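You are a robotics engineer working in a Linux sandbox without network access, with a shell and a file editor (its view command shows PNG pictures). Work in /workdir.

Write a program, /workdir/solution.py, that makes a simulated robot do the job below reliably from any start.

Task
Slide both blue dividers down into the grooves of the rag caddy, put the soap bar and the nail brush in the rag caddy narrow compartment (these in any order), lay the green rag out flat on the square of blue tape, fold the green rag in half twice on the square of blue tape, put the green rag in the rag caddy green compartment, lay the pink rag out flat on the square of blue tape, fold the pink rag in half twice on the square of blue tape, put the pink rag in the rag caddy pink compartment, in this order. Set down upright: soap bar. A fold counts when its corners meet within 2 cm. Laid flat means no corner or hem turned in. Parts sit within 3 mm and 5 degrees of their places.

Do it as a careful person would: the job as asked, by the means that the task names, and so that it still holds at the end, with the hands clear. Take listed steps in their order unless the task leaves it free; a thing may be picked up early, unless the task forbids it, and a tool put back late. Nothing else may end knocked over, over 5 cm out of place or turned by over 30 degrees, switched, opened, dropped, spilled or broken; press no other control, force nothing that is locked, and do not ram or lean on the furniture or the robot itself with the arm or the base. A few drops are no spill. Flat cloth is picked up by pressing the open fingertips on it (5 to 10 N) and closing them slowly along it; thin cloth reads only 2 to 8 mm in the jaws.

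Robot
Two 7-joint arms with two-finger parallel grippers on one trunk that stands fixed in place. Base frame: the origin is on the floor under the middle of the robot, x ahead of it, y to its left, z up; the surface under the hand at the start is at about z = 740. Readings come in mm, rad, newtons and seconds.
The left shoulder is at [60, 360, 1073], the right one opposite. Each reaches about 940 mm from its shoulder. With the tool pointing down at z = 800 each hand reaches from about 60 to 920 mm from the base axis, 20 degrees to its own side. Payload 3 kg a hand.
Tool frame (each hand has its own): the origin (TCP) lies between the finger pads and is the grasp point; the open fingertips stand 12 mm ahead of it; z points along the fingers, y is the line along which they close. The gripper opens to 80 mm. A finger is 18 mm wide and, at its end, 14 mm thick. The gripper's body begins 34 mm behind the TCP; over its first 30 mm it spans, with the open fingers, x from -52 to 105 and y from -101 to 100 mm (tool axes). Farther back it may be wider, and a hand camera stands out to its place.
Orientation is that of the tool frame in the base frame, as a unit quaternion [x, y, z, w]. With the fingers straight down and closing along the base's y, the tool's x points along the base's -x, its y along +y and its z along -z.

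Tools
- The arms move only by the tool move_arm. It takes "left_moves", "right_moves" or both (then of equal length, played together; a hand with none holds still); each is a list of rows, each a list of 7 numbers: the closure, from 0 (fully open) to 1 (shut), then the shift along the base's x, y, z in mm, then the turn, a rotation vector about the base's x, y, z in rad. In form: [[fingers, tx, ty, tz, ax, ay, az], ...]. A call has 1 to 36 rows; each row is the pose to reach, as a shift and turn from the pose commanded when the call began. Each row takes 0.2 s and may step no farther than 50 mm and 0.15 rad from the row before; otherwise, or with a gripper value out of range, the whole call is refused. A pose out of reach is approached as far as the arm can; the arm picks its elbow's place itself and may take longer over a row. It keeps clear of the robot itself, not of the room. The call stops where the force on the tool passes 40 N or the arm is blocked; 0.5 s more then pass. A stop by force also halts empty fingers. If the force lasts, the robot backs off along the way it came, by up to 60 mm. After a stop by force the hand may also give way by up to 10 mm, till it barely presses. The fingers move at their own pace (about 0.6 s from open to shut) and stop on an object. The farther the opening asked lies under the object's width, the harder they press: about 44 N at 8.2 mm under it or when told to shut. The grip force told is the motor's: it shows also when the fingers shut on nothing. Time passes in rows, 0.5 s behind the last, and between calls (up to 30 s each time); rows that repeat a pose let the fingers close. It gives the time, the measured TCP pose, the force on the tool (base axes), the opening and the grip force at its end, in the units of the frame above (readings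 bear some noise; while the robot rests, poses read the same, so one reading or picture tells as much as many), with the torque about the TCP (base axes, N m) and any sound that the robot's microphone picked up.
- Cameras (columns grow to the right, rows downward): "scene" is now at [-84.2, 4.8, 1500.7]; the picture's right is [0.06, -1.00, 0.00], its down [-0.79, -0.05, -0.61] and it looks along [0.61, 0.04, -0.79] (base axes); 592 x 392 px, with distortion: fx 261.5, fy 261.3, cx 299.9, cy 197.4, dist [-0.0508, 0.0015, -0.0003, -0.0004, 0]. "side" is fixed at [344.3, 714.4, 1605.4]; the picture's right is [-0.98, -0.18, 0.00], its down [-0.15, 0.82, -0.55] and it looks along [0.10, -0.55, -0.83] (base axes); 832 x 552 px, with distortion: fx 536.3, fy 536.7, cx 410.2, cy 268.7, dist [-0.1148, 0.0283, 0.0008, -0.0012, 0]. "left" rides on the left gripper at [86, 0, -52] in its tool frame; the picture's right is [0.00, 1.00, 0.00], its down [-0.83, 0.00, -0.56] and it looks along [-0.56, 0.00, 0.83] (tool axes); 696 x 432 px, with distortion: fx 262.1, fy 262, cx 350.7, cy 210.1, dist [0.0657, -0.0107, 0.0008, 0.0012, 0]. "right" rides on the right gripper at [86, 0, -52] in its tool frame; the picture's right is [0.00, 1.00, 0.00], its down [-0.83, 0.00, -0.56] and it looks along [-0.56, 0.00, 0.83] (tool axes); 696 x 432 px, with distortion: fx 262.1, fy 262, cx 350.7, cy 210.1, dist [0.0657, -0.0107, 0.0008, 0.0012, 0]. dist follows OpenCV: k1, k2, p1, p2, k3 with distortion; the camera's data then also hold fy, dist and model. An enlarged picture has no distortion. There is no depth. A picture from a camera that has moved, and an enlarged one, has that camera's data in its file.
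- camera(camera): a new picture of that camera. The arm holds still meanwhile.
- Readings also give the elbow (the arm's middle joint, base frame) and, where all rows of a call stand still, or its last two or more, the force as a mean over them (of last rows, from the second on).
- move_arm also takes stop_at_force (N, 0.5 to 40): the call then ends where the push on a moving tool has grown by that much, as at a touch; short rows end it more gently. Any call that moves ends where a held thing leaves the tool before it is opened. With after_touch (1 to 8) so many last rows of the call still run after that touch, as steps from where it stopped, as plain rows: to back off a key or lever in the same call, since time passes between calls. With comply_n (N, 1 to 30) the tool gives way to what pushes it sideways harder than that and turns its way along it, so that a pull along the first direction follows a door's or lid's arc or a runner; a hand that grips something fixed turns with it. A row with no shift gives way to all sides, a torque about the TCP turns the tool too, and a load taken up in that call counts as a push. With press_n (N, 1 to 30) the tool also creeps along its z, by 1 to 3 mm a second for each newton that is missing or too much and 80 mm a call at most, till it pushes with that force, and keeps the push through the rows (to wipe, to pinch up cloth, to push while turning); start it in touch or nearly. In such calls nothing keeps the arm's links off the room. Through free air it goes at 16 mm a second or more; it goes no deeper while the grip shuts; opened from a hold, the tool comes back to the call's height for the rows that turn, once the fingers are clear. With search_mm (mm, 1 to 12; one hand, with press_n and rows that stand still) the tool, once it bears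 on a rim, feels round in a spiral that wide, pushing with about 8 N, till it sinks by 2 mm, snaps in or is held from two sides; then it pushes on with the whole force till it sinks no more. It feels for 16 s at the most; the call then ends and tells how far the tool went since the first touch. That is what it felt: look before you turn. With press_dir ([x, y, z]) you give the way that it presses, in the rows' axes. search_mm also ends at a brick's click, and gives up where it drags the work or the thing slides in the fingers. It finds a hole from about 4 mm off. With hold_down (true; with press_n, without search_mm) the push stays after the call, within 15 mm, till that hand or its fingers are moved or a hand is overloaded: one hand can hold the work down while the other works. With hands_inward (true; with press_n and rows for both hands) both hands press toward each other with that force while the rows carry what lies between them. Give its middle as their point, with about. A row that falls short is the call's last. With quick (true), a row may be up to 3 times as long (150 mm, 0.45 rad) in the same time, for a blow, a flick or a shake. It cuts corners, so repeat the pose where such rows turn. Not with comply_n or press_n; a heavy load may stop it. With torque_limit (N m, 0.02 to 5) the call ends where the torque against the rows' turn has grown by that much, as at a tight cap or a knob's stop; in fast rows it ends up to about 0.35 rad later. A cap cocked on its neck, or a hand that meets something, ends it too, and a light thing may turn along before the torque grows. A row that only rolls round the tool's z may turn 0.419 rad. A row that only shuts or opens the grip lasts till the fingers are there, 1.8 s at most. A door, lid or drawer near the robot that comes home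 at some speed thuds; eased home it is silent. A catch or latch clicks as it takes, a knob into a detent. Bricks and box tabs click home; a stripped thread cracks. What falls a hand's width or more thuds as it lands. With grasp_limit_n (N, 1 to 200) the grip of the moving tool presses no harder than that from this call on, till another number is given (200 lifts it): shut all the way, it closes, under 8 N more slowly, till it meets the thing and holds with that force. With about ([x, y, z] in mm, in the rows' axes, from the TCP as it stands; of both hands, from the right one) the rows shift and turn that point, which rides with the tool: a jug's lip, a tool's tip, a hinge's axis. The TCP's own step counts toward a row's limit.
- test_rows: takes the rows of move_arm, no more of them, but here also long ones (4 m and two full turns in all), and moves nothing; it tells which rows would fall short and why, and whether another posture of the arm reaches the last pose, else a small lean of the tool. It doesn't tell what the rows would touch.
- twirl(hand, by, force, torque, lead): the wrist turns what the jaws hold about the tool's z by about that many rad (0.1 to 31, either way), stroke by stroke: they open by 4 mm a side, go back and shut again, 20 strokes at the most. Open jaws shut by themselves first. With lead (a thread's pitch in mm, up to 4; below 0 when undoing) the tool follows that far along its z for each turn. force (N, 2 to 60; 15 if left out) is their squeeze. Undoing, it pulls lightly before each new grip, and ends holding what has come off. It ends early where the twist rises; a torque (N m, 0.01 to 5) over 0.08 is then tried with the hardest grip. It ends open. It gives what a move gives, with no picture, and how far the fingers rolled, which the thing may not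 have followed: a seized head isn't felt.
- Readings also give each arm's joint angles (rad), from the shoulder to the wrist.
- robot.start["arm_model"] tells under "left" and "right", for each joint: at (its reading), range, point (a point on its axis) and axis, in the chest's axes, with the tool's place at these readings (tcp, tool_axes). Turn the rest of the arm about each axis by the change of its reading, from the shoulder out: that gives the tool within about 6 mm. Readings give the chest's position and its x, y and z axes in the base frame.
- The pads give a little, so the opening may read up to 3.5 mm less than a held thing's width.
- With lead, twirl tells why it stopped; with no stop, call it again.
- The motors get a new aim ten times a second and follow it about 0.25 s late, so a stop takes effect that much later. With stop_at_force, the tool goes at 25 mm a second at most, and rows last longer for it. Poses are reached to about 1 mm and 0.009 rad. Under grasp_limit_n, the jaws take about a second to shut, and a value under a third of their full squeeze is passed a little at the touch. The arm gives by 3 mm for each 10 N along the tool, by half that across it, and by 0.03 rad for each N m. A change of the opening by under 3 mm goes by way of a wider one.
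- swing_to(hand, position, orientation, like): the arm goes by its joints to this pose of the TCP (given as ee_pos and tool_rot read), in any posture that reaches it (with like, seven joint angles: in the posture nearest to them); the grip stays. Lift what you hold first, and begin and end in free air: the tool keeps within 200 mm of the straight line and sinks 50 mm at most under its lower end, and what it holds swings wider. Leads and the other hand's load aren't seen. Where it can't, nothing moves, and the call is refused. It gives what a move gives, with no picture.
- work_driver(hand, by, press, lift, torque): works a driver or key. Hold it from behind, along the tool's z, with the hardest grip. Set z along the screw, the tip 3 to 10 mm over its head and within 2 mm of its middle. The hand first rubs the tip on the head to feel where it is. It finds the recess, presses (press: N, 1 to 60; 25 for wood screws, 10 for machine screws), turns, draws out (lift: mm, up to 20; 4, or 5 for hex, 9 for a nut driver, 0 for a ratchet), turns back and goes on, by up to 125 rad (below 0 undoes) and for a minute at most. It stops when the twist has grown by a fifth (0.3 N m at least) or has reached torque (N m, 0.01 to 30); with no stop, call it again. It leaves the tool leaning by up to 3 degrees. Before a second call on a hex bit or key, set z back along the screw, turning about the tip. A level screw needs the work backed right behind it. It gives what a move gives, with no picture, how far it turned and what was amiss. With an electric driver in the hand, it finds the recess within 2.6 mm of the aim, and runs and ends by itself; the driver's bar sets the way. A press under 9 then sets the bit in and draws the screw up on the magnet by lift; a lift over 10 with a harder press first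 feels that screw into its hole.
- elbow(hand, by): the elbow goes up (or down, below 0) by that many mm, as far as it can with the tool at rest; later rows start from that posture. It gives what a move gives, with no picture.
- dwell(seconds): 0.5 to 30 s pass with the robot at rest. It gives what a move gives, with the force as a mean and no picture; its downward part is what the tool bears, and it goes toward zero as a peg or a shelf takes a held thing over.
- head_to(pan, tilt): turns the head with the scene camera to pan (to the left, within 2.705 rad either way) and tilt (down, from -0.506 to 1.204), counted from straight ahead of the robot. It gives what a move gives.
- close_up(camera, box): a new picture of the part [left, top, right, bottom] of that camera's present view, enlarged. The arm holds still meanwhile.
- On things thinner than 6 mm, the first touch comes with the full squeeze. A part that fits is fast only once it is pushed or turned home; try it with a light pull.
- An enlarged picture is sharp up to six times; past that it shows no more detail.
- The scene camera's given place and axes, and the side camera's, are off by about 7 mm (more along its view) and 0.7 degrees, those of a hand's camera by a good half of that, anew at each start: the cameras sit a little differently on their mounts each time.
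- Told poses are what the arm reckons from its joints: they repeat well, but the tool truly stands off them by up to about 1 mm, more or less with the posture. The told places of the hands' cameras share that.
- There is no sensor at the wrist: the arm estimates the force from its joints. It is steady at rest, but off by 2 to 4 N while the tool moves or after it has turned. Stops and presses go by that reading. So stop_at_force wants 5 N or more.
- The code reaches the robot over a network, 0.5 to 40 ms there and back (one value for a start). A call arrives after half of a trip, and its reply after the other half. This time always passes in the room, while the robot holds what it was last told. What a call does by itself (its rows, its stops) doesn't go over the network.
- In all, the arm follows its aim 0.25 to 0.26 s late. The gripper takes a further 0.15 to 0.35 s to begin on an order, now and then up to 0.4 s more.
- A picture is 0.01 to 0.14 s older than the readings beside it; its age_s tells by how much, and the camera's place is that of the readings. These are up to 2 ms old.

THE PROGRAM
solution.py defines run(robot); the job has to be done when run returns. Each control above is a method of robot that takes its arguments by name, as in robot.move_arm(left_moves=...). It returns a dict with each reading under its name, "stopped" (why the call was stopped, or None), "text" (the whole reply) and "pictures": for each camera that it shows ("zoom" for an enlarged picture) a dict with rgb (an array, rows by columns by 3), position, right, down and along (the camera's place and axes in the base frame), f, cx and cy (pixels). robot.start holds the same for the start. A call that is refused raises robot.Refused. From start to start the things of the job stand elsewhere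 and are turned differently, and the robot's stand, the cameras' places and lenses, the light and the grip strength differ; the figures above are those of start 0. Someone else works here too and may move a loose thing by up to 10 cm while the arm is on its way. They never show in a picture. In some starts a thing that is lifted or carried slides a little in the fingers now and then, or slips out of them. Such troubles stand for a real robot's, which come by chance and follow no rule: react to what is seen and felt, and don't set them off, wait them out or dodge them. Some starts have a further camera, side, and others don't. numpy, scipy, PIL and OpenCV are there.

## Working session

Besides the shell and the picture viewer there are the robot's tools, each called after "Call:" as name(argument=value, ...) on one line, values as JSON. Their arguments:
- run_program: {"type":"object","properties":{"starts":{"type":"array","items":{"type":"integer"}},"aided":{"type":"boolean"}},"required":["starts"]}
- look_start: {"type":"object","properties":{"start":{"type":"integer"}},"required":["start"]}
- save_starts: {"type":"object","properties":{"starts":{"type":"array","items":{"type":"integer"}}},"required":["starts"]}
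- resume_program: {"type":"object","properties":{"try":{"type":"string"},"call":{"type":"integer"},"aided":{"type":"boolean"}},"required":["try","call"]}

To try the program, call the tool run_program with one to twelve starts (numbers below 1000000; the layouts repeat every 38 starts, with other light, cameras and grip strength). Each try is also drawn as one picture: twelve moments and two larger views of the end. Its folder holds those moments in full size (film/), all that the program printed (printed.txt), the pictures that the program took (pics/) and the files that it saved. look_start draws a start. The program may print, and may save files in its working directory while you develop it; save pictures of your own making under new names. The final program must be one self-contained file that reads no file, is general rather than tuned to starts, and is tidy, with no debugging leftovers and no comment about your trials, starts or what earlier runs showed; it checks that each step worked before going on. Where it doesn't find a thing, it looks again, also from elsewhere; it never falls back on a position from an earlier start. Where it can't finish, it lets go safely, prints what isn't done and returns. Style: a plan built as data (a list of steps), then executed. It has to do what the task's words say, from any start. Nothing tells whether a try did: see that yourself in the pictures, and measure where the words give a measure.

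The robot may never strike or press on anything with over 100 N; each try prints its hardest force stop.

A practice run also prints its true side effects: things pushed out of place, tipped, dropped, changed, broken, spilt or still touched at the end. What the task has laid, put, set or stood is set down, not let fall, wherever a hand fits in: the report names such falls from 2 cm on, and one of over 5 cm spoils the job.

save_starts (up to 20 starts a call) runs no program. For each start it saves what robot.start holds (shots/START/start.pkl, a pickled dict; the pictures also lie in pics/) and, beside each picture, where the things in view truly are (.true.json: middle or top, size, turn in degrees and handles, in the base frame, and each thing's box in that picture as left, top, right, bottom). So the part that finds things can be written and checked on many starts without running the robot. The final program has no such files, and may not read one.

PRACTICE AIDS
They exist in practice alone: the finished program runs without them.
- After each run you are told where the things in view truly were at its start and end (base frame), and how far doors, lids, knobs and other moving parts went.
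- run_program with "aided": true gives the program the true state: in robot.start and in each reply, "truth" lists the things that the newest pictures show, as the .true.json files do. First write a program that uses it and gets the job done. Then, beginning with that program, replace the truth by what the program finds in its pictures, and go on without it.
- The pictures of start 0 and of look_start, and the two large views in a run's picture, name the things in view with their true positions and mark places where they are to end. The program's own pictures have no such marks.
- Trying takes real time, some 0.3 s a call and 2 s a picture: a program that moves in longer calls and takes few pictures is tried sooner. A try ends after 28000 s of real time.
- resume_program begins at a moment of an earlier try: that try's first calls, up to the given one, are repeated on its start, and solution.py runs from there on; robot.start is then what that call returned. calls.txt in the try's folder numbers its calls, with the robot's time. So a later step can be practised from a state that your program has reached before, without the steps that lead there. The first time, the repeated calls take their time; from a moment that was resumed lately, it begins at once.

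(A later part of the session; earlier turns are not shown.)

```bash
cd /workdir/dev; cat p7_d_fold.py; cat p7_a_see.py
```

```text
# ---------------------------------------------------------------- folding a rag and stowing it

HALF = RAG / 2


def outline_in(job, view, colour, centre, span, z):
    """The outline of the rag, or of as much of it as a hand's picture shows, taken at the height z."""
    top = TopView(view, centre - span, centre + span, TABLE + z, 0.7)
    mask = rag_mask(job, top, colour)
    if mask.sum() < 8000:
        raise Dropped
    return Outline(top, mask)


def side_grips(corners):
    """Where the hands pinch a flat rag in the middle of its left and right hems."""
    ends = {"left": (corners[0] + corners[3]) / 2, "right": (corners[1] + corners[2]) / 2}
    across = unit(ends["left"] - ends["right"])
    return {h: (ends[h] - SIGN[h] * 18 * across, facing(h) + wrap(bearing(across) - QUARTER)) for h in HANDS}


def fold_once(job, colour):
    """Lifts the flat rag along its middle line and lays it down doubled, with its hems away from the robot."""
    rig = job.rig
    corners = np.array([corner.point for corner in square_corners(job, job.outline)])
    rig.move({h: [Aim(at(eased(h, xy), TABLE + 190), yaw, 0, 0, 30)] for h, (xy, yaw) in side_grips(corners).items()}, rest=1)
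    for hand, pair in zip(HANDS, ((0, 3), (1, 2))):
        found = outline_in(job, rig.look(hand), colour, corners.mean(axis=0), 190, 1.5).corners()
        for k in pair:
            nearest = min(found, key=lambda corner: norm(corner.point - corners[k]), default=None)
            if nearest is None or norm(nearest.point - corners[k]) > 14:
                raise Dropped
            dbg_corner(colour, corners[k], nearest.point)  #D
            if nearest.flaw < 1:
                corners[k] = (corners[k] + nearest.point) / 2
    grips = side_grips(corners)
    half = norm(grips["left"][0] - grips["right"][0]) / 2
    pinch(rig, grips, 30, good=(0.9, 8.5))
    x, y = max(job.square[0], 440), job.station()[1]
    carry(rig, {h: [height(TABLE + 60, pace=25), height(TABLE + 155, pace=40),
                    Aim((x + 160, y + SIGN[h] * half, TABLE + 150), facing(h))] for h in HANDS})
    ramp = ((160, 132, 48), (60, 85, 30), (-45, 32, 30), (-55, 25, 10))
    carry(rig, {h: [Aim((x + dx, None, TABLE + dz), pace=pace) for dx, dz, pace in ramp] for h in HANDS})
    rig.move({h: [Aim(gap=20)] for h in HANDS})
    rig.move({h: [Aim((x - 75, None, TABLE + 50), pace=15), height(TABLE + 120)] for h in HANDS})
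    job.rags[colour] = rectangle(HALF / 2 + 20, HALF, (x, y))
    job.outline = see_rag(job, colour)
    depth, length = sorted(cv2.minAreaRect(job.outline.hull.astype(np.float32))[1])
    log('   strip box', round(depth, 1), round(length, 1), round(job.outline.area / RAG ** 2, 3))  #D
    if not (HALF - 14 < depth < HALF + 9 and RAG - 12 < length < RAG + 11 and job.outline.area > 0.455 * RAG ** 2):
        dbg_strip(job.outline, colour, np.r_[job.outline.centre, 0], job.outline.body, np.zeros(2))  #D
        raise Dropped


def hem_of_strip(outline, colour):
    """The middle of the doubled rag's far edge and that edge's slant, as a pose."""
    far = outline.edge[(outline.edge[:, 0] > outline.centre[0] + 25) & (np.abs(outline.edge[:, 1] - outline.centre[1]) < 105)]
    slant = -math.atan(np.polyfit(far[:, 1], far[:, 0], 1)[0])
    pose = np.r_[far.mean(axis=0), slant]
    own = to_own(pose, outline.body)
    sides = np.percentile(own[(own[:, 0] > -45) & (own[:, 0] < -5), 1], (1, 99))
    dbg_strip(outline, colour, pose, own, sides)  #D
    return np.r_[to_world(pose, vec(0, sides.mean())), slant]


def fold_again(job, colour):
    """Lifts the doubled rag along its short middle line and lays it down in four layers, with the fold to the left."""
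    rig, hem = job.rig, hem_of_strip(job.outline, colour)
    insets = {"left": -108.0, "right": -20.0}
    yaws = {"left": 0.0, "right": math.pi}
    pinch(rig, {h: (to_world(hem, vec(insets[h], 0)), yaws[h] + hem[2]) for h in HANDS}, 56, -0.38, 2.0, (3.2, 8.5))
    y = job.square[1]
    carry(rig, {h: [height(TABLE + 60, pace=25), height(TABLE + 148, pace=35),
                    Aim((hem[0] + insets[h], y - 130, None), yaws[h], roll=-SIGN[h] * 0.5, pace=30)] for h in HANDS}, rest=2)
    ramp = ((-130, 134, 0.5), (20, 102, 0.5), (80, 70, 0.45), (110, 32, 0.1))
    carry(rig, {h: [Aim((None, y + dy, TABLE + dz), roll=-SIGN[h] * roll, pace=25) for dy, dz, roll in ramp] for h in HANDS})
    rig.move({h: [Aim(gap=24)] for h in HANDS})
    rig.move({h: [height(TABLE + 80, roll=0, pace=20),
                  Aim((hem[0] + insets[h] - SIGN[h] * 44, y + 90 + SIGN[h] * 150, TABLE + 190))] for h in HANDS})
    job.rags[colour] = rectangle(HALF / 2, HALF / 2, (hem[0] - 64, y + 52))
    see_pack(job, colour)


def see_pack(job, colour):
    """The twice folded rag from straight above. It has to be as small and as square as it is when its corners meet."""
    centre = see_rag(job, colour).centre
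    job.rig.travel("left", centre + (42, 0), TABLE + 145, 0.0, 0.59, gap=80)
    pack = outline_in(job, job.rig.look("left"), colour, centre, 120, 6)
    dbg_pack(pack, colour)  #D
    short, long = sorted(cv2.minAreaRect(pack.hull.astype(np.float32))[1])
    log('   pack box', round(short, 1), round(long, 1), 'fill', round(pack.area / short / long, 3))  #D
    if not (HALF - 14 < short < HALF + 9 and long < HALF + 16 and pack.area > 0.88 * short * long):
        raise Dropped
    return pack


def way_in(middle, across):
    """The way along which the left hand best draws a rag into the compartment, and the hand's yaw for it."""
    def ease(way):
        yaw = easy_yaw("left", middle, bearing(way) - QUARTER, 2 * math.pi)
        room = min(min(200 * wrist_room("left", xy, yaw), reach_of("left", xy) - 300, 820 - reach_of("left", xy), 90)
                   for xy in (middle - 135 * way, middle + 60 * way))
        return room - 10 * abs(yaw), way, yaw

    return max((ease(side * heading(across)) for side in (-1, 1)), key=lambda choice: choice[0])[1:]


def stow(job, colour):
    """Takes the folded rag at its fold, draws it over the caddy's wall and lets it down in its compartment."""
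    rig, caddy = job.rig, job.caddy
    locate(job, caddy, "left")
    place_caddy(job)
    for gap in (46, 56, 64):
        pack = see_pack(job, colour)
        grip = vec(np.mean(pack.extent(vec(1, 0))), pack.extent(vec(0, 1))[1] + 16 - gap / 2)
        rig.travel("left", grip, TABLE + 35, 0.0, 0.0, -0.06, gap)
        press(rig, {"left": grip}, TOUCH + 0.5)
        rig.go("left", Aim(gap=0))
        say(rig, 'pack pinched', 'left')  #D
        if rig.width("left") > 3:
            break
        open_hands(rig, ["left"], gap)
    middle = caddy.spot((0, MATS[colour]))
    way, yaw = way_in(middle, caddy.pose[2])
    carry(rig, {"left": [Aim((None, grip[1] - 30, TABLE + 80), roll=0, pace=25), Aim((None, grip[1] - 60, TABLE + 165), pace=30),
                         height(TABLE + 205), Aim(at(middle - 135 * way, TABLE + 205), yaw, gentle=True),
                         height(TABLE + 155, pace=25)]}, rest=2)
    ramp = ((-110, 145), (-40, 105), (20, 85), (58, 60), (60, 32))
    carry(rig, {"left": [Aim(at(middle + s * way, TABLE + dz), pace=20) for s, dz in ramp]})
    rig.go("left", Aim(at(middle + 54 * way, TABLE + 32), gap=18))
    rig.go("left", height(TABLE + 90, pace=25), height(TABLE + 160, gap=80))
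    job.rags.pop(colour, None)
    if not is_stowed(job, colour):
        raise Dropped


def is_stowed(job, colour):
    """Whether nothing of the rag shows on the walls round its compartment."""
    caddy, y = job.caddy, MATS[colour]
    locate(job, caddy, "left")
    view = job.rig.wide["left"]
    keep([view], 'stowed', caddy=caddy.pose, colour=colour); dbg_spread('STOWED', colour, caddy.pose, (0, y))  #D
    steps = np.arange(-80, 81, 2)
    ends = [(groove, FLOOR + 2 * DIVIDER[2]) for groove in GROOVES] + [(-196.5, RIM)]
    walls = [lattice((-86.5, 86.5), y + steps, (RIM,))] + [lattice(steps, (end,), (z,)) for end, z in ends if abs(end - y) < 90]
    tint = view.tint(view.sample(view.project(carried(frame_of(caddy.pose), np.concatenate(walls)))[None]))
    log('   on the walls', np.count_nonzero(has_colour(tint, colour)))  #D
    return np.count_nonzero(has_colour(tint, colour)) < 12


# ---------------------------------------------------------------- a rag on the table

RAG = 266.0

# A tip of an outline. Its flaw is under 1 if it is square, has straight sides and is not cut short.
Corner = collections.namedtuple("Corner", "index point flaw")


class Outline:
    """A rag seen from above: its edge as points 2 mm apart, counterclockwise, and the places that it covers."""

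    def __init__(self, top, mask):
        self.top = top  #D
        contour = max(cv2.findContours(mask.astype(np.uint8), cv2.RETR_EXTERNAL, cv2.CHAIN_APPROX_NONE)[0], key=len)
        edge = top.world(ndimage.gaussian_filter1d(contour[:, 0, ::-1].astype(float), 1.0, axis=0, mode="wrap"))
        if cv2.contourArea(edge.astype(np.float32), True) < 0:
            edge = edge[::-1]
        edge = np.r_[edge, edge[:1]]
        walked = np.r_[0, np.cumsum(np.linalg.norm(np.diff(edge, axis=0), axis=1))]
        self.edge = np.stack([np.interp(np.arange(0, walked[-1], 2.0), walked, edge[:, k]) for k in (0, 1)], -1)
        self.body = top.grid[mask]
        self.area = len(self.body) * top.step ** 2
        self.centre = self.body.mean(axis=0)
        self.hull = cv2.convexHull(self.edge.astype(np.float32))[:, 0].astype(float)

    def stretch(self, first, last):
        return self.edge.take(np.arange(first, last + 1), axis=0, mode="wrap")

    def bends(self, arm):
        """How far the edge turns to the left at each point, between the points arm mm before and after it."""
        ahead = np.roll(self.edge, -int(arm / 2), axis=0) - self.edge
        behind = self.edge - np.roll(self.edge, int(arm / 2), axis=0)
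        return wrap(np.arctan2(ahead[:, 1], ahead[:, 0]) - np.arctan2(behind[:, 1], behind[:, 0]))

    def covers(self, point):
        return cv2.pointPolygonTest(self.edge.astype(np.float32), tuple(map(float, point)), False) > 0

    def corners(self):
        """The tips of the outline, counterclockwise."""
        bends, corners = self.bends(24), []
        for index in np.nonzero((bends > 0.7) & (bends >= ndimage.maximum_filter1d(bends, 21, mode="wrap")))[0]:
            sides = [self.stretch(index - 19, index - 5), self.stretch(index + 5, index + 19)]
            ways = [unit(side[-5:].mean(axis=0) - side[:5].mean(axis=0)) for side in sides]
            point, flaw = self.edge[index], abs(wrap(bearing(ways[1]) - bearing(ways[0])) - QUARTER) / 0.45
            if flaw < 2:
                normals = np.array([left_of(way) for way in ways])
                crossing = np.linalg.solve(normals, [side.mean(axis=0) @ n for side, n in zip(sides, normals)])
                cut = np.linalg.norm(self.stretch(index - 5, index + 5) - crossing, axis=1).min()
                flaw = max(flaw, cut / 6, *(np.ptp(side @ n) / 7 for side, n in zip(sides, normals)))
                point = crossing if flaw < 1 else point
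            corners.append(Corner(index, point, min(flaw, 2.0)))
        return corners

    def bow(self, first, second):
        """How far the edge between two corners strays from the straight line."""
        between = self.stretch(first.index, second.index + len(self.edge) * (second.index < first.index))
        return np.abs((between - first.point) @ left_of(unit(second.point - first.point))).max()

    def hems(self):
        """Stretches of the edge that may be whole hems, as (flaw, first corner, second corner); the rag is on their left."""
        hems = []
        for first, second in itertools.permutations(self.corners(), 2):
            length, bow = norm(second.point - first.point), self.bow(first, second)
            if 222 < length < 282 and bow < 28:
                hems.append((first.flaw + second.flaw + abs(length - RAG + 4) / 15 + bow / 12, first, second))
        return hems

    def extent(self, way):
        along = self.body @ way
        return np.percentile(along, 0.1), np.percentile(along, 99.9)


def rag_mask(job, top, colour):
    """The largest patch of the colour outside the caddy, together with the stains on it."""
    mask = top.mask(colour) & ~in_box(to_own(job.caddy.pose, top.grid), *np.add(CADDY_OUTER, 4))
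    labels, count = ndimage.label(ndimage.binary_opening(mask))
    if not count:
        return mask & False
    mask = labels == 1 + np.argmax(np.bincount(labels.ravel())[1:])
    on_tape = np.abs(np.abs(to_own(job.square, top.grid)).max(axis=-1) - (TAPE_OUTER + TAPE_INNER) / 2) < 14
    stained = (np.linalg.norm(top.tint[..., :2], axis=-1) > 0.22) & ~on_tape & ~top.mask("green") & ~top.mask("pink")
    stained &= ndimage.distance_transform_edt(~mask) * top.step < 14
    labels, _ = ndimage.label(ndimage.binary_closing(mask | ndimage.binary_opening(stained, iterations=2), iterations=2))
    return ndimage.binary_fill_holes(labels == np.bincount(labels[mask]).argmax())


def sight_rag(job, colour):
    """The outline of a rag on the table, from the scene camera; None if it does not show there."""
    rig = job.rig
    rig.park()
    low, high = job.bench()
    for pan in (None, None, -0.3, 0.35, 0.06):
        if pan is not None:
            rig.call("head_to", pan=pan, tilt=0.9)
            rig.look("scene")
        if colour not in job.rags:
            survey(job, job.caddy)
            top = TopView(rig.overview(low + (60, 0), high - (60, 150)), low - 30, high, TABLE + 10, 3.0)
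            body = top.grid[rag_mask(job, top, colour)]
            if len(body) < 400:
                continue
            job.rags[colour] = body
        near = job.rags.pop(colour)
        corners = near.min(axis=0) - 45, near.max(axis=0) + 45
        top = TopView(rig.overview(*corners), *corners, TABLE + 1.5, 1.0)
        mask = rag_mask(job, top, colour)
        if mask.sum() > 4000 and not (mask[[1, -2]].any() or mask[:, [1, -2]].any()):
            outline = Outline(top, mask)
            job.rags[colour] = outline.hull
            return outline
    return None


def see_rag(job, colour):
    """The outline of a rag, which is fetched to the table first if it has fallen into the caddy."""
    for _ in range(4):
        outline = sight_rag(job, colour)
        if outline:
            return outline
        fish_out(job, colour)
    raise Trouble(f"the {colour} rag is not in sight")


def fish_out(job, colour):
    """Pinches where the caddy shows most of the rag's colour, and lays what comes up on the table."""
    rig, caddy = job.rig, job.caddy
    place_caddy(job)
    locate(job, caddy, "left")
    top = TopView(rig.look("left"), caddy.pose[:2] - 220, caddy.pose[:2] + 220, TABLE + 20, 2.0)
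    shares = ndimage.uniform_filter(1.0 * top.mask(colour), 25)
    spots = [(top.lookup(shares, caddy.spot((x, y + dy))) * (0.5 if mat == colour else 1.0), (x, y + dy))
             for mat, y in MATS.items() for x in (-45, 0, 45) for dy in (-50, 0, 50)]
    xy = caddy.spot(max(spots, key=lambda spot: spot[0] + job.chance.uniform(0, 0.3))[1])
    rig.travel("left", xy, TABLE + 85, easy_yaw("left", xy, caddy.pose[2] + QUARTER), gap=40)
    rig.go("left", height(TOUCH + FLOOR, pace=4), stop_at_force=9)
    rig.go("left", Aim(gap=0))
    rig.go("left", height(TABLE + 120, pace=20), height(TABLE + 330))
    set_down_cloth(job)


# ---------------------------------------------------------------- pinching and carrying cloth


def touch_level(pitch=0.0):
    """The height at which the fingertips press on the cloth with some 5 to 10 N."""
    return TABLE + TIP * math.cos(pitch) + 9 * abs(math.sin(pitch))


def hover(rig, grips, gap, pitch=0.0):
    """Brings the hands down over their places, each from its own side; grips gives each hand's place and yaw."""
    paths = {}
    for hand, (xy, yaw) in grips.items():
        aside = vec(0, SIGN[hand] * 90) - 50 * heading(yaw) if pitch else vec(0, 0)
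        paths[hand] = [Aim(at(eased(hand, xy + aside), TABLE + 190), yaw, pitch, 0, gap),
                       Aim(at(eased(hand, xy, 295), TABLE + 75)), Aim(at(xy, touch_level(pitch) + 18), pace=30)]
    rig.move(paths, rest=1)
    if any(norm(rig.place(hand)[:2] - xy) > 8 for hand, (xy, _) in grips.items()):
        raise Dropped


def press(rig, places, level):
    """Sets the fingertips softly on the cloth at each hand's place."""
    for _ in range(2):
        if not rig.move({h: [Aim(at(xy, level + 6), pace=6), height(level, pace=1.6)] for h, xy in places.items()}, rest=1):
            return


def pinch(rig, grips, gap, pitch=0.0, depth=0.0, good=(0.9, 80.0)):
    """Presses the open fingertips on the cloth and closes them along it, again till the opening is a good one."""
    hover(rig, grips, gap, pitch)
    hands, level = list(grips), touch_level(pitch) - depth
    for retry, shift in enumerate((0, 0, 3, -3)):
        if retry:
            wider = gap + 4 + 2 * retry
            rig.move({h: [Aim(gap=wider if holds_cloth(rig, h) else 0), height(level + 14, pace=6), Aim(gap=wider)]
                      for h in hands}, rest=1)
        press(rig, {h: grips[h][0] + shift * left_of(heading(grips[h][1])) for h in hands}, level - 0.5 * retry)
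        say(rig, 'pressed', *hands)  #D
        if rig.move({h: [Aim(gap=0)] for h in hands}):
            rig.move({h: [Aim(gap=0)] for h in hands})
        say(rig, 'pinched', *hands)  #D
        hands = [h for h in hands if not good[0] < rig.width(h) < good[1]]
        if not hands:
            return
    if not all(holds_cloth(rig, hand) for hand in hands):
        raise Dropped


def holds_cloth(rig, hand):
    return rig.gap[hand] < 1 and rig.width(hand) > 0.9


def carry(rig, paths, rest=0):
    """Moves hands that hold cloth."""
    holders = [hand for hand in paths if rig.gap[hand] < 1]
    if rig.move(paths, rest=rest) or not all(holds_cloth(rig, hand) for hand in holders):
        raise Dropped


def open_hands(rig, hands, gap):
    rig.move({h: [Aim(gap=gap)] for h in hands})
    rig.move({h: [height(rig.place(h)[2] + 30, pace=15)] for h in hands})


def set_down_cloth(job):
    """Lays down whatever cloth the hands still hold, and opens them."""
    rig = job.rig
    holders = [hand for hand in HANDS if holds_cloth(rig, hand)]
    if len(holders) == 1 and rig.place(holders[0])[2] > TABLE + 60:
        hand = holders[0]
        open_hands(rig, [OTHER[hand]], 60)
        rig.park(OTHER[hand])
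        x, y = job.station()
        rig.go(hand, height(max(rig.place(hand)[2], TABLE + 330)), Aim((650, y, TABLE + 330), facing(hand), 0, 0),
               Aim((470, y, TABLE + 35), pace=30))
    elif holders:
        rig.move({h: [Aim((None, None, min(rig.place(h)[2], TABLE + 60)), pitch=0, roll=0, pace=30)] for h in holders})
    open_hands(rig, HANDS, 40)
    rig.park()
```

```bash
cd /workdir/dev; cat xlib.py; cat x2.py; cat mkres.py; cat p7_c_flat.py
```

```text
def variant(count):
    import os
    try:
        n = int(open('/workdir/dev/counter').read()); open('/workdir/dev/counter', 'w').write(str(n + 1))
    except Exception as e:
        log('no counter', type(e).__name__); n = int.from_bytes(os.urandom(2), 'big')
    return n % count


def corners_now(job, colour):
    job.rig.look('scene')
    return np.array(_G['truth'][colour + ' rag']['own_corners'])


def shot(job, tag, centre, half=(110, 170, 120), camera='scene'):
    rig = job.rig
    v = rig.zoom(camera, box_corners(vec(*half), centre))
    im = np.ascontiguousarray(v.rgb[..., ::-1].astype(np.uint8)); cv2.putText(im, tag, (4, im.shape[0] - 8), 0, 0.9, (0, 255, 255), 2)
    cv2.imwrite(dbg_name('shot'), im)


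def hand_shot(job, hand, tag):
    v = job.rig.look(hand)
    im = np.ascontiguousarray(v.rgb[..., ::-1].astype(np.uint8)); cv2.putText(im, tag, (4, im.shape[0] - 8), 0, 0.9, (0, 255, 255), 2)
    cv2.imwrite(dbg_name('shot'), im)
    return v


def tell(tag, colour, pose):
    c = np.array(_G['truth'][colour + ' rag']['own_corners'])
    own = to_own(pose, c) - (0, 0, TABLE)
    log(tag, own.round().astype(int).tolist(), 'top', _G['truth'][colour + ' rag']['top_z'])
    return own


def zigzag(job, colour, depth=42, gap=56, push=2.0, arc=0.5, back=6, wide=60, shots=True):
    rig, hem = job.rig, hem_of_strip(job.outline, colour)
    insets = {"left": -108.0, "right": -20.0}
    yaws = {"left": 0.0, "right": math.pi}
    rig.look('scene'); own = tell('strip', colour, hem)
    held = np.argsort(own[:, 1])[:2]; tail = np.argsort(own[:, 1])[2:]
    end = own[held, :2].mean(axis=0)
    pinch(rig, {h: (to_world(hem, vec(insets[h], end[1] + depth)), yaws[h] + hem[2]) for h in HANDS}, gap, -0.38, push, (2.0, 20))
    hand_shot(job, 'right', 'pinched'); tell('pinched', colour, hem)
    x, y = hem[0], job.square[1] - 50
    hang = RAG - depth
    carry(rig, {h: [height(TABLE + 60, pace=25), Aim((x + insets[h], y - 20, TABLE + hang + 20), yaws[h], pace=35),
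                    Aim((None, y - 70, None), gentle=True)] for h in HANDS}, rest=2)
    hand_shot(job, 'right', 'hung'); tell('hung', colour, vec(x, y - 70, 0))
    ramp = ((-70, hang + 5), (30, hang - 45), (HALF + 25, HALF - depth + 15))
    carry(rig, {h: [Aim((None, y + dy, TABLE + dz), pace=30) for dy, dz in ramp] for h in HANDS}, rest=1)
    views = [hand_shot(job, h, 'tail') for h in HANDS]; keep(views, 'tail')
    own = tell('tail', colour, vec(x, y, 0))
    goal = own[tail, :2].mean(axis=0) + (x, y) - (end[0], -depth)
    reach = HALF - depth
    path = [(reach, reach + 12)] + [(reach * (1 - s), 12 + reach * ((1 - arc) * (1 - s) + arc * math.sqrt(1 - s * s))) for s in (0.35, 0.7)]
    carry(rig, {h: [Aim((goal[0] + insets[h], goal[1] + dy, TABLE + 12 + dz - 8), pace=20) for dy, dz in path] for h in HANDS}, rest=1)
    hand_shot(job, 'right', 'over'); own = tell('over', colour, vec(x, y, 0))
    goal = own[tail, :2].mean(axis=0) + (x, y) - (end[0], -depth)
    level = touch_level(-0.38) + 1
    carry(rig, {h: [Aim((goal[0] + insets[h], goal[1] - back, level + 22), pace=12), Aim((None, goal[1], level + 7), pace=6)] for h in HANDS})
    press(rig, {h: goal + (insets[h], 0) for h in HANDS}, level)
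    say(rig, 'down'); hand_shot(job, 'right', 'down'); tell('down', colour, vec(x, y, 0))
    rig.move({h: [Aim(gap=wide)] for h in HANDS})
    rig.move({h: [height(TABLE + 80, pace=20)] for h in HANDS})
    hand_shot(job, 'right', 'open'); tell('open', colour, vec(x, y, 0))
    dbg_spread('ZIGZAG', colour)
    shot(job, 'end', vec(x - 66, y + 66, TABLE), (90, 90, 10))


def inverted(job, colour, gap=80, push=2.0, off=(0, 0), pre=0.5, insets=(-108.0, -20.0), shots=True, rows=1):
    rig, hem = job.rig, hem_of_strip(job.outline, colour)
    insets = dict(zip(HANDS, insets)); off = dict(zip(HANDS, off))
    yaws = {"left": 0.0, "right": math.pi}
    tell('strip', colour, hem)
    grips = {h: (to_world(hem, vec(insets[h], off[h])), yaws[h] + hem[2]) for h in HANDS}
    hover(rig, grips, gap, -0.38)
    press(rig, {h: grips[h][0] for h in HANDS}, touch_level(-0.38) - push)
    log('pressed', [rig.force(h)[2] for h in HANDS])
    rig.move({h: [Aim(gap=0, rows=rows)] for h in HANDS})
    log('widths', [rig.width(h) for h in HANDS])
    hand_shot(job, 'right', 'pinched'); tell('pinched', colour, hem)
    y = job.square[1]; top = 148 - (gap - 56) / 2
    carry(rig, {h: [height(TABLE + 60, pace=25), height(TABLE + top, pace=35),
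                    Aim((hem[0] + insets[h], y - 130, None), yaws[h], roll=-SIGN[h] * pre, pace=30)] for h in HANDS}, rest=2)
    hand_shot(job, 'right', 'hung'); tell('hung', colour, vec(hem[0], y - 130, 0)); log('widths', [rig.width(h) for h in HANDS])
    ramp = ((-130, top - 14, pre), (20, top - 46, pre), (80, 70 - (gap - 56) / 4, 0.9 * pre), (110, 32, 0.1))
    carry(rig, {h: [Aim((None, y + dy, TABLE + dz), roll=-SIGN[h] * roll, pace=25) for dy, dz, roll in ramp] for h in HANDS})
    rig.move({h: [Aim(gap=24)] for h in HANDS})
    rig.move({h: [height(TABLE + 80, roll=0, pace=20)] for h in HANDS})
    hand_shot(job, 'right', 'open'); tell('open', colour, vec(hem[0], y, 0))
    dbg_spread('INVERTED', colour)
    rig.move({h: [Aim((hem[0] + insets[h] - SIGN[h] * 44, y + 90 + SIGN[h] * 150, TABLE + 190))] for h in HANDS})


def from_far(job, tag, centre, z=40):
    rig = job.rig
    rig.travel('right', centre + (120, 0), TABLE + z + 40, math.pi, -0.3, gap=80)
    hand_shot(job, 'right', tag)


def single(job, colour, gap=80, push=1.0, at_x=-66, off=0, pre=0.5):
    rig, hem = job.rig, hem_of_strip(job.outline, colour)
    tell('strip', colour, hem)
    xy = to_world(hem, vec(at_x, off))
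    hover(rig, {'left': (xy, hem[2])}, gap)
    press(rig, {'left': xy}, TOUCH - push + 2)
    log('pressed', rig.force('left')[2])
    rig.go('left', Aim(gap=0))
    log('widths', rig.width('left'))
    hand_shot(job, 'left', 'pinched'); tell('pinched', colour, hem)
    y = job.square[1]; top = 146 - (gap - 56) / 2
    carry(rig, {'left': [height(TABLE + 60, pace=25), height(TABLE + top + 8, pace=35), Aim((None, y - 130, None), 0, pace=30)]}, rest=2)
    hand_shot(job, 'left', 'hung'); tell('hung', colour, vec(hem[0], y - 130, 0)); log('widths', rig.width('left'))
    ramp = ((-130, top, pre), (-130, top - 14, pre), (20, top - 46, pre), (80, 70 - (gap - 56) / 4, 0.9 * pre), (110, 32, 0.1))
    carry(rig, {'left': [Aim((None, y + dy, TABLE + dz), roll=-roll, pace=25) for dy, dz, roll in ramp]})
    rig.go('left', Aim(gap=24))
    rig.go('left', height(TABLE + 80, roll=0, pace=20))
    hand_shot(job, 'left', 'open'); tell('open', colour, vec(hem[0], y, 0))
    dbg_spread('SINGLE', colour)


def squeeze(job, colour, width=126, gap=24, up=32, z=0.0, pitch=0.0):
    rig = job.rig
    job.rags[colour] = rectangle(110, 110, np.array(_G['truth'][colour + ' rag']['centre'][:2]))
    pack = see_rag(job, colour); dbg_top(pack.top, 'shot', [], [], colour)
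    y = pack.extent(vec(0, 1))[0] + up
    band = pack.body[np.abs(pack.body[:, 1] - y - 5) < 30, 0]
    low, high = np.percentile(band, (0.2, 99.8)); x = (low + high) / 2
    log('band', round(high - low, 1))
    yaws = {"left": 0.0, "right": math.pi}
    wide = (high - low) / 2 + 9 + 9
    rig.move({h: [Aim((x - SIGN[h] * (wide + 20), y + SIGN[h] * 90, TABLE + 190), yaws[h], pitch, 0, gap), Aim((x - SIGN[h] * wide, y, TABLE + 70)), height(TOUCH + 6, pace=25), height(TOUCH + z, pace=3)] for h in HANDS}, rest=1)
    say(rig, 'fence')
    rig.move({h: [Aim((x - SIGN[h] * (width / 2 + 9), None, None), pace=4)] for h in HANDS}, rest=1)
    hand_shot(job, 'right', 'squeezed'); tell('squeezed', colour, vec(x, y, 0))
    rig.move({h: [Aim((x - SIGN[h] * (wide), None, None), pace=6), height(TABLE + 70)] for h in HANDS}, rest=1)
    hand_shot(job, 'right', 'freed'); tell('freed', colour, vec(x, y, 0))
    dbg_spread('SQUEEZED', colour)


def inv2(job, colour, gap=80, push=6.0, off=(0, 0), pre=0.5, insets=(-114.0, -18.0), rows=1, end=(125, 34), last=0.5):
    rig, hem = job.rig, hem_of_strip(job.outline, colour)
    insets = dict(zip(HANDS, insets)); off = dict(zip(HANDS, off))
    yaws = {"left": 0.0, "right": math.pi}
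    tell('strip', colour, hem)
    grips = {h: (to_world(hem, vec(insets[h], off[h])), yaws[h] + hem[2]) for h in HANDS}
    hover(rig, grips, gap, -0.38)
    press(rig, {h: grips[h][0] for h in HANDS}, touch_level(-0.38) - push)
    log('pressed', [rig.force(h) for h in HANDS], [rig.reading[h + '_torque'] for h in HANDS])
    log(rig.move({h: [Aim(gap=0, rows=rows)] for h in HANDS}, rest=int(rows > 1)))
    log('widths', [rig.width(h) for h in HANDS], [rig.force(h) for h in HANDS])
    hand_shot(job, 'right', 'pinched'); tell('pinched', colour, hem)
    y = job.square[1] - 15; top = 148 - (gap - 56) / 2
    carry(rig, {h: [height(TABLE + 60, pace=25), height(TABLE + top, pace=35),
                    Aim((hem[0] + insets[h], y - 130, None), yaws[h], roll=-SIGN[h] * pre, pace=30)] for h in HANDS}, rest=2)
    hand_shot(job, 'right', 'hung'); tell('hung', colour, vec(hem[0], y - 130, 0)); log('widths', [rig.width(h) for h in HANDS])
    ramp = ((-130, top - 14, pre), (20, top - 46, pre), (80, 70 - (gap - 56) / 4, pre), (*end, last))
    carry(rig, {h: [Aim((None, y + dy, TABLE + dz), roll=-SIGN[h] * roll, pace=25) for dy, dz, roll in ramp] for h in HANDS})
    hand_shot(job, 'right', 'down'); tell('down', colour, vec(hem[0], y, 0))
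    rig.move({h: [Aim(gap=24)] for h in HANDS})
    rig.move({h: [Aim((None, y + end[0] + 40, TABLE + 55), pace=12), height(TABLE + 90, roll=0, pace=20)] for h in HANDS})
    hand_shot(job, 'right', 'open'); tell('open', colour, vec(hem[0], y, 0))
    dbg_spread('INVERTED', colour)
    shot(job, 'end', vec(hem[0] - 66, y + 66, TABLE), (90, 90, 10))


def top_shot(job, tag, colour):
    job.rig.park(); job.rig.look('scene')
    job.rags[colour] = rectangle(110, 110, np.array(_G['truth'][colour + ' rag']['centre'][:2]))
    pack = see_rag(job, colour); dbg_top(pack.top, 'shot ' + tag, [], [], colour)
    return pack


def funnel(job, colour, length=168, gap=44, back=30, lean=-0.38):
    rig = job.rig
    pack = top_shot(job, 'before', colour)
    way = unit(vec(1, -1))
    heel = vec(pack.extent(vec(1, 0))[0] + 4, pack.extent(vec(0, 1))[1] - 4)
    pose = np.r_[heel, 0]
    tell('before', colour, pose); log('diag', np.array(pack.extent(way)) - heel @ way)
    heel = heel + way * (pack.extent(way)[0] - heel @ way)
    yaws = {'left': -math.pi / 4, 'right': 3 * math.pi / 4}
    goal = {'left': heel + way * (back / 2 - 9 - 6), 'right': heel + way * (length + 9 - gap / 2)}
    start = {'left': goal['left'] - 14 * way, 'right': goal['right'] + 42 * way}
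    pitch = {'left': lean, 'right': 0}; gaps = {'left': back, 'right': gap}
    rig.move({h: [Aim(at(start[h] - SIGN[h] * 40 * way, TABLE + 190), yaws[h], pitch[h], 0, gaps[h]), Aim(at(start[h], TABLE + 70)),
                  height(touch_level(pitch[h]) + 6, pace=25), height(touch_level(pitch[h]) - 0.3, pace=3)] for h in HANDS}, rest=1)
    say(rig, 'fence'); hand_shot(job, 'right', 'fence')
    rig.move({h: [Aim((*goal[h], None), pace=5)] for h in HANDS}, rest=1)
    say(rig, 'in'); hand_shot(job, 'right', 'squeezed'); tell('squeezed', colour, pose)
    rig.move({h: [Aim((*(goal[h] - SIGN[h] * 22 * way), None), pace=8), height(TABLE + 70)] for h in HANDS}, rest=1)
    hand_shot(job, 'right', 'freed'); tell('freed', colour, pose)
    top_shot(job, 'after', colour)
    dbg_spread('FUNNEL', colour)


def over(job, colour, at_x=-55, inside=30, gap=44, dent=True, slack=6, short=10, lean=0.0, push=0.5):
    rig, hem = job.rig, hem_of_strip(job.outline, colour)
    own = tell('strip', colour, hem)
    half = 131
    if dent:
        xy = to_world(hem, vec(-122, 0))
        hover(rig, {'right': (xy, math.pi + hem[2])}, 0)
        press(rig, {'right': xy}, TOUCH - 1); say(rig, 'dent', 'right')
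        rig.go('right', height(TABLE + 45, pace=20))
    grip = vec(at_x, half - inside + gap / 2)
    xy = to_world(hem, grip)
    rig.go('right', Aim(at(xy, TABLE + 45), math.pi + hem[2], 0, 0.05, gap), rest=1)
    press(rig, {'right': xy}, TOUCH - push + 0.5); say(rig, 'pressed', 'right')
    rig.go('right', Aim(gap=0)); say(rig, 'pinched', 'right')
    hand_shot(job, 'right', 'pinched'); tell('pinched', colour, hem)
    R = half - inside - slack
    arc = lambda t, r=R: Aim(at(to_world(hem, vec(at_x, r * math.cos(t))), TOUCH + 8 + r * math.sin(t)), roll=lean * (t / math.pi), pace=20)
    carry(rig, {'right': [arc(t) for t in np.linspace(0.3, QUARTER, 5)]}, rest=1)
    hand_shot(job, 'right', 'top'); tell('top', colour, hem)
    carry(rig, {'right': [arc(t, R + (slack + short) * (t - QUARTER) / QUARTER) for t in np.linspace(QUARTER, math.pi - 0.12, 6)[1:]]}, rest=1)
    hand_shot(job, 'right', 'down'); tell('down', colour, hem)
    rig.go('right', Aim(gap=30), rest=1)
    hand_shot(job, 'right', 'open'); tell('open', colour, hem)
    rig.go('right', Aim(rig.place('right') + (0, -55, 0), pace=8), height(TABLE + 70, roll=0), rest=1)
    hand_shot(job, 'right', 'wiped'); tell('wiped', colour, hem)
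    dbg_spread('OVER', colour)
    top_shot(job, 'end', colour)


def over2(job, colour, at_x=-38, inside=34, gap=48, still=1.0, slack=6, beyond=4, push=0.5, wipe=(30, 55), dent=True):
    rig, hem = job.rig, hem_of_strip(job.outline, colour)
    own = tell('strip', colour, hem)
    half = 131; a = np.argsort(own[:, 1])[:2]
    yaw = math.pi + hem[2]
    if dent:
        xy = to_world(hem, vec(-122, 0))
        hover(rig, {'right': (xy, yaw)}, 0)
        press(rig, {'right': xy}, TOUCH - 1)
        rig.go('right', height(TABLE + 45, pace=20))
    grip = vec(at_x, half - inside + gap / 2)
    xy = to_world(hem, grip)
    rig.go('right', Aim(at(xy, TABLE + 45), yaw, 0, 0.06, gap), rest=1)
    press(rig, {'right': xy}, TOUCH - push + 0.5); say(rig, 'pressed', 'right')
    grip[1] -= still * (gap / 2 - 2)
    rig.go('right', Aim(gap=gap - 4), Aim((*to_world(hem, grip), None), gap=0, rows=8), rest=2); say(rig, 'pinched', 'right')
    hand_shot(job, 'right', 'pinched'); own = tell('pinched', colour, hem)
    goal = own[a, :2].mean(axis=0) + (at_x + 4, inside + beyond)
    centre, R = (grip + goal) / 2, (grip - goal) / 2
    arc = lambda t: Aim(at(to_world(hem, centre + R * math.cos(t)), TOUCH + 10 + (norm(R) - slack) * math.sin(t)), roll=0, pace=20)
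    carry(rig, {'right': [arc(t) for t in np.linspace(0.3, QUARTER, 5)]}, rest=1)
    hand_shot(job, 'right', 'top'); tell('top', colour, hem)
    carry(rig, {'right': [arc(t) for t in np.linspace(QUARTER, math.pi - 0.06, 6)[1:]]}, rest=1)
    hand_shot(job, 'right', 'down'); tell('down', colour, hem); log('tcp', to_own(hem, rig.place('right')))
    rig.go('right', Aim(gap=wipe[0]), rest=1)
    tell('open', colour, hem)
    rig.go('right', Aim(rig.place('right') + (0, -wipe[1], 0), pace=8), height(TABLE + 70, roll=0), rest=1)
    hand_shot(job, 'right', 'wiped'); tell('wiped', colour, hem)
    dbg_spread('OVER', colour)
    top_shot(job, 'end', colour)


def pat(job, colour, widths=(124, 114), inset=24, both=True):
    rig = job.rig
    pack = top_shot(job, 'before', colour)
    x = pack.extent(vec(1, 0))[1] - inset - 4
    low, high = pack.extent(vec(0, 1))
    band = pack.body[np.abs(pack.body[:, 0] - x) < 14, 1]
    pose = vec(x + inset + 4, low, 0)
    tell('before', colour, pose); log('extent', np.ptp(pack.extent(vec(1, 0))).round(), round(high - low), np.ptp(band).round())
    yaws = {"left": 0.0, "right": math.pi}
    fence = band.max()
    rig.move({'left': [Aim((x, high + 54 + 50, TABLE + 190), 0, 0, 0, 80), Aim((x, high + 54 + 8, TABLE + 70)), height(TOUCH + 6, pace=25), height(TOUCH - 0.3, pace=3)],
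              'right': [Aim((x, low - 54 - 50, TABLE + 190), math.pi, 0, 0, 80), Aim((x, low - 54 - 8, TABLE + 70)), height(TOUCH + 6, pace=25), height(TOUCH - 0.3, pace=3)]}, rest=1)
    say(rig, 'fence'); hand_shot(job, 'right', 'fence')
    for width in widths:
        rig.move({'left': [Aim((x, fence + 54, None), pace=5)], 'right': [Aim((x, fence - width - 54, None), pace=5)]}, rest=1)
        hand_shot(job, 'right', f'{width}'); tell(f'width {width}', colour, pose)
    say(rig, 'in')
    rig.go('left', Aim((x, fence + 54 + 25, None), pace=8), height(TABLE + 70), rest=1)
    rig.go('right', Aim((x, fence - width - 54 - 25, None), pace=8), height(TABLE + 70), rest=1)
    hand_shot(job, 'right', 'freed'); tell('freed', colour, pose)
    top_shot(job, 'after', colour)
    dbg_spread('PATTED', colour)


def single2(job, colour, gap=80, at_x=-60, off=0, pre=0.8, prepare='dents', push=0.0):
    rig, hem = job.rig, hem_of_strip(job.outline, colour)
    tell('strip', colour, hem)
    yaw = hem[2] - math.pi
    spots = {'dents': [(-40, 0), (0, 0), (40, 0)], 'iron': [(-90, 14), (-45, 14), (0, 14), (45, 14), (90, 14)], 'pinch': [], 'none': []}[prepare]
    rig.travel('left', to_world(hem, vec(-122, spots[0][0] if spots else 0)), TABLE + 45, yaw, gap=spots[0][1] if spots else gap)
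    aims = []
    for y, g in spots:
        xy = to_world(hem, vec(-124, y))
        aims += [Aim(at(xy, TABLE + 38), pace=25), height(TOUCH + 8, pace=12), height(TOUCH, pace=3), height(TOUCH), height(TABLE + 38, pace=25)]
    if aims: rig.go('left', *aims)
    if prepare == 'pinch':
        xy = to_world(hem, vec(-114, off))
        rig.go('left', Aim(at(xy, TABLE + 38))); press(rig, {'left': xy}, TOUCH + 1)
        rig.go('left', Aim(gap=0)); log('pre width', rig.width('left')); rig.go('left', Aim(gap=gap)); rig.go('left', height(TABLE + 45, pace=20))
    xy = to_world(hem, vec(at_x, off))
    rig.go('left', Aim(at(xy, TABLE + 45), gap=gap), rest=1)
    hand_shot(job, 'left', 'ready'); tell('ready', colour, hem)
    press(rig, {'left': xy}, TOUCH - push + 1)
    log('pressed', rig.force('left')[2], rig.reading['left_torque'])
    rig.go('left', Aim(gap=0))
    log('widths', rig.width('left'))
    hand_shot(job, 'left', 'pinched'); tell('pinched', colour, hem)
    y = job.square[1] - 15; top = 146 - (gap - 56) / 2; x = xy[0]
    carry(rig, {'left': [height(TABLE + 60, pace=25), height(TABLE + top + 8, pace=35), Aim((None, y - 130, None), -math.pi, pace=30)]}, rest=2)
    hand_shot(job, 'left', 'hung'); tell('hung', colour, vec(x - at_x, y - 130, 0)); log('widths', rig.width('left'))
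    ramp = ((-130, top - 8, pre), (-130, top - 22, pre), (20, top - 52, pre), (80, 66 - (gap - 56) / 4, min(pre, 0.7)), (125, 32, 0.4))
    carry(rig, {'left': [Aim((None, y + dy, TABLE + dz), roll=roll, pace=25) for dy, dz, roll in ramp]})
    rig.go('left', Aim(gap=24))
    rig.go('left', Aim((None, y + 160, TABLE + 50), pace=12), height(TABLE + 90, roll=0, pace=20))
    tell('open', colour, vec(x - at_x, y, 0))
    top_shot(job, 'end', colour)
    dbg_spread('SINGLE', colour)

def exp(job, tag):
    colour = 'green'
    options = [dict(), dict(prepare='pinch'), dict(prepare='iron', at_x=-52, gap=68)][variant(3)]
    log('variant', options)
    job.rags[colour] = rectangle(90, 150, job.station()); job.outline = see_rag(job, colour)
    single2(job, colour, **options)
import sys,pickle,re
states={}
for a in sys.argv[1:]:
    run,st,call=a.split(':')[:3]; d=f'/workdir/runs/{run}_start{st}'
    S=pickle.load(open(d+'/states.pkl','rb')); ks=[k for k in S if k<=int(call)]; s=S[max(ks)] if ks and 'local' not in S else S[max(S)]
    t=[float(l.split()[1]) for l in open(d+'/calls.txt') if l.split()[0]==call][0]
    states[t]=(a,s)
print('_STATES =',repr(states).replace('np.float64','float'))
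print('''
def run(robot):
    dbg_truth(robot.start)
    job = Job(robot); rig = job.rig
    tag, st = _STATES[min(_STATES, key=lambda t: abs(t - robot.start['clock']))]
    rig.fix = {k: np.array(v) for k, v in st['fix'].items()}; rig.wood = {k: np.array(v) for k, v in st['wood'].items()}
    job.square = np.array(st['square'])
    rig.gap = {h: (0.0 if rig.reading[h + '_grip_force'] > 5 else rig.width(h)) for h in HANDS}
    for t, (p, h) in zip((job.caddy, job.board), st['things']):
        t.pose, t.home = (None if v is None else np.array(v) for v in (p, h))
    rig.look('scene'); dbg_state(job); _G['states']['local'] = 1 if 0 else None; del _G['states']['local']
    try: exp(job, tag)
    except Exception:
        import traceback; log(traceback.format_exc()); print('CRASH')
    log('done')
''')


# ---------------------------------------------------------------- laying a rag out flat

HEM_DEPTH = 26.0


def lay(rig, end, sense, hang):
    """Lays the cloth that hangs between the hands down along x, the hands leading in the given sense up to end."""
    limit = min(SHOULDER[h][0] + math.sqrt((STRETCHED - 10) ** 2 - (rig.place(h)[1] - SHOULDER[h][1]) ** 2) for h in HANDS)
    ramp = ((-hang - 80, hang + 12, 48), (-hang + 30, hang - 38, 35), (-20, 38, 35), (0, 34, 12))
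    ramp = [(min(end + sense * dx, limit), TABLE + dz, pace) for dx, dz, pace in ramp]
    carry(rig, {h: [Aim((ramp[0][0], None, TABLE + hang + 35), gentle=True)] for h in HANDS}, rest=2)
    carry(rig, {h: [Aim((x, None, z), pace=pace) for x, z, pace in ramp] for h in HANDS})


def hem_spots(outline, first, second):
    """The places inside a hem, as near to its corners as may be, at which both fingers of a hand find cloth."""
    along, spots = unit(second.point - first.point), []
    for corner, way in ((first, 1), (second, -1)):
        edge = outline.stretch(*sorted((corner.index, corner.index + 45 * way)))
        for inset in range(17, 62, 4):
            foot = edge[np.argmin(np.abs((edge - corner.point) @ along * way - inset))]
            if outline.covers(foot + (HEM_DEPTH + 20) * left_of(along) - 6 * way * along):
                break
        spots.append(foot + HEM_DEPTH * left_of(along))
    return spots


def can_pinch(grips):
    """Whether both hands get to their grips without one of them coming under the other's arm."""
    for hand, (xy, yaw) in grips.items():
        arm = np.linspace(SHOULDER[hand], xy, 30)
        if np.linalg.norm(arm - grips[OTHER[hand]][0], axis=1).min() < 125:
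            return False
        if not reaches(hand, xy, 272, STRETCHED) or wrist_room(hand, xy, yaw) < 0.2:
            return False
    return True


def choose_hem(job, outline, held):
    """The best hem to lift the rag by, as its corners, the grips and the sense along x in which to lay it; or None.

    The hem that was held last, when laying in the sense held, is left to hang free this time."""
    choices = []
    for (flaw, first, second), sense in itertools.product(outline.hems(), (-1, 1)):
        slant = wrap(bearing(sense * (second.point - first.point)) - QUARTER)
        grips = {h: (xy, facing(h) + slant) for h, xy in zip(HANDS, hem_spots(outline, first, second)[::-sense])}
        if flaw < 5.6 and abs(slant) < 1.75 and can_pinch(grips) and (sense != held or abs(slant) > 0.45):
            cost = flaw + 0.6 * abs(slant) + 0.5 * sense + job.chance.uniform(0, 0.6)
            choices.append((cost, (first.point, second.point), grips, sense))
    return min(choices, key=lambda choice: choice[0])[1:] if choices else None


def relay(job, hem, grips, sense):
    """Lifts the rag by the corners of a hem and lays it on the square or, in the sense 1, first beyond it."""
    rig = job.rig
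    log('relay sense', sense, {h: (g[0], round(g[1], 2)) for h, g in grips.items()})  #D
    pinch(rig, grips, 32)
    left, right = (grips[hand][0] for hand in HANDS)
    across = unit(left - right)
    middle = right + across * ((np.mean(hem, axis=0) - right) @ across)
    offsets = {h: vec(0, (grips[h][0] - middle) @ across) for h in HANDS}
    x, y = job.station()
    start = np.r_[middle, wrap(bearing(across) - QUARTER)]
    goal = vec(x + 130, y, 0) if sense < 0 else vec(470, max(y, -70), 0)
    shares = ((0.0, 50, 20), (0.25, 150, 35), (0.5, 240, 40), (0.75, 295, 40), (1.0, 305, 40))
    poses = [(start + share * (goal - start), dz, pace) for share, dz, pace in shares]
    carry(rig, {h: [Aim(at(to_world(p, offsets[h]), TABLE + dz), facing(h) + p[2], pace=pace) for p, dz, pace in poses]
                for h in HANDS}, rest=3)
    slack = RAG - 4 - norm(hem[1] - hem[0])
    if slack > 4:
        rig.move({h: [Aim(rig.place(h) + (0, SIGN[h] * slack / 2, 0), pace=1.2)] for h in HANDS}, stop_at_force=6)
        say(rig, f'stretched {slack:.0f} span {norm(rig.place("left") - rig.place("right")) - norm(left - right):.0f}')  #D
    dbg_side(rig, at(goal, TABLE + 305))  #D
    down = x - RAG / 2 + HEM_DEPTH + 31 if sense < 0 else 660
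    lay(rig, down + 12 * sense, sense, RAG - 16)
    spread_hem(rig, down, sense)


def spread_hem(rig, down, sense):
    """Sets the held hem down backward, so that its flap is not tucked under, and wipes the pinch out as the jaws open."""
    rig.move({h: [Aim((down, None, TOUCH + 7), pace=6)] for h in HANDS})
    press(rig, {h: rig.place(h)[:2] for h in HANDS}, TOUCH)
    rig.move({h: [Aim((down + 16 * sense, None, None), gap=32, rows=4), Aim((down + 31 * sense, None, None), pace=4)]
              for h in HANDS}, rest=1)
    open_hands(rig, HANDS, 32)


def square_corners(job, outline):
    """The four corners, counterclockwise from the near left one, if the rag lies open and straight on the square."""
    corners = outline.corners()
    if len(corners) < 4 or outline.area < 0.88 * RAG ** 2:
        return None
    corners = [max(corners, key=lambda corner: corner.point @ way) for way in ((-1, 1), (-1, -1), (1, -1), (1, 1))]
    points = np.array([corner.point for corner in corners])
    slant = wrap(bearing(points[0] + points[3] - points[1] - points[2]) - QUARTER)
    whole = min(norm(a - b) for a, b in diagonals_of(points)) > DIAGONAL - 36
    return corners if whole and abs(slant) < 0.2 and np.abs(to_own(job.square, points)).max() < TAPE_OUTER - 4 else None


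def diagonals_of(points):
    """The ends of the diagonals, the left one first; the shorter diagonal comes first."""
    return sorted([points[[0, 2]], points[[3, 1]]], key=lambda ends: norm(ends[0] - ends[1]))


def unevenness(outline, corners):
    """By how much the rag misses being flat and square; up to 1 it has no corner or hem turned in."""
    pairs = list(zip(corners, corners[1:] + corners[:1]))
    short, long = (norm(a - b) for a, b in diagonals_of(np.array([corner.point for corner in corners])))
    measures = (max(corner.flaw for corner in corners), max(outline.bow(*pair) for pair in pairs) / 9,
                (RAG - min(norm(a.point - b.point) for a, b in pairs)) / 7, (1 - outline.area / RAG ** 2) / 0.03,
                (DIAGONAL - short) / 7, (long - short) / 5.5)
    log('diagonals', round(short, 1), round(long, 1), 'measures', np.round(measures, 1))  #D
    return max(measures)


def smooth(rig, corners):
    """Draws out the ends of the rag's shorter diagonal, which takes out skew and ridges."""
    ends = dict(zip(HANDS, diagonals_of(np.array([corner.point for corner in corners]))[0]))
    diagonal = ends["left"] - ends["right"]
    way, pull = unit(diagonal), np.clip((DIAGONAL - norm(diagonal)) / 2 + 1, 3, 14)
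    spots = {h: ends[h] - SIGN[h] * 24 * way for h in HANDS}
    hover(rig, {h: (spots[h], facing(h)) for h in HANDS}, 6)
    press(rig, spots, TOUCH)
    rig.move({h: [Aim((*(spots[h] + SIGN[h] * pull * way), None), pace=3)] for h in HANDS}, rest=1)
    rig.move({h: [height(TOUCH + 25, pace=15)] for h in HANDS})


def make_room(job):
    """Makes sure that the caddy and the board are out of the rags' way."""
    survey(job, job.caddy, job.board)
    place_caddy(job)
    clear_board(job)


def lay_flat(job, colour):
    """Works on the rag till it lies flat and square on the tape: opens it, lays it by a hem, and smooths it."""
    make_room(job)
    held, best, stale, pulls, ease = 0, 0.0, 0, 0, 1.0
    for _ in range(45):
        outline = see_rag(job, colour)
        corners, share = square_corners(job, outline), outline.area / RAG ** 2
        dbg_outline(outline, colour, corners, outline.hems())  #D
        try:
            if corners:
                if unevenness(outline, corners) <= ease:
                    job.outline = outline
                    return
                if pulls < (5 if max(corner.flaw for corner in corners) < ease and share > 0.95 else 2):
                    pulls, ease = pulls + 1, min(ease + 0.04, 1.5)
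                    smooth(job.rig, corners)
                    continue
            pulls, stale, best = 0, 0 if share > best + 0.04 else stale + 1, max(best, share)
            choice = share > 0.46 and stale < (6 if share > 0.85 else 2) and choose_hem(job, outline, held)
            if choice:
                relay(job, *choice)
                held = choice[2]
            else:
                best = 0.0
                open_in_air(job, outline, colour)
                held = 1
            job.rags[colour] = job.work_area()
        except Dropped:
            log('DROPPED', job.rig.width('left'), job.rig.width('right'))  #D
            recover_rag(job, colour)
            make_room(job)
    raise Trouble(f"the {colour} rag does not come to lie flat")


def recover_rag(job, colour):
    """Empties the hands after a mishap, and finds the rag anew."""
    set_down_cloth(job)
    job.rags.pop(colour, None)
    see_rag(job, colour)
```

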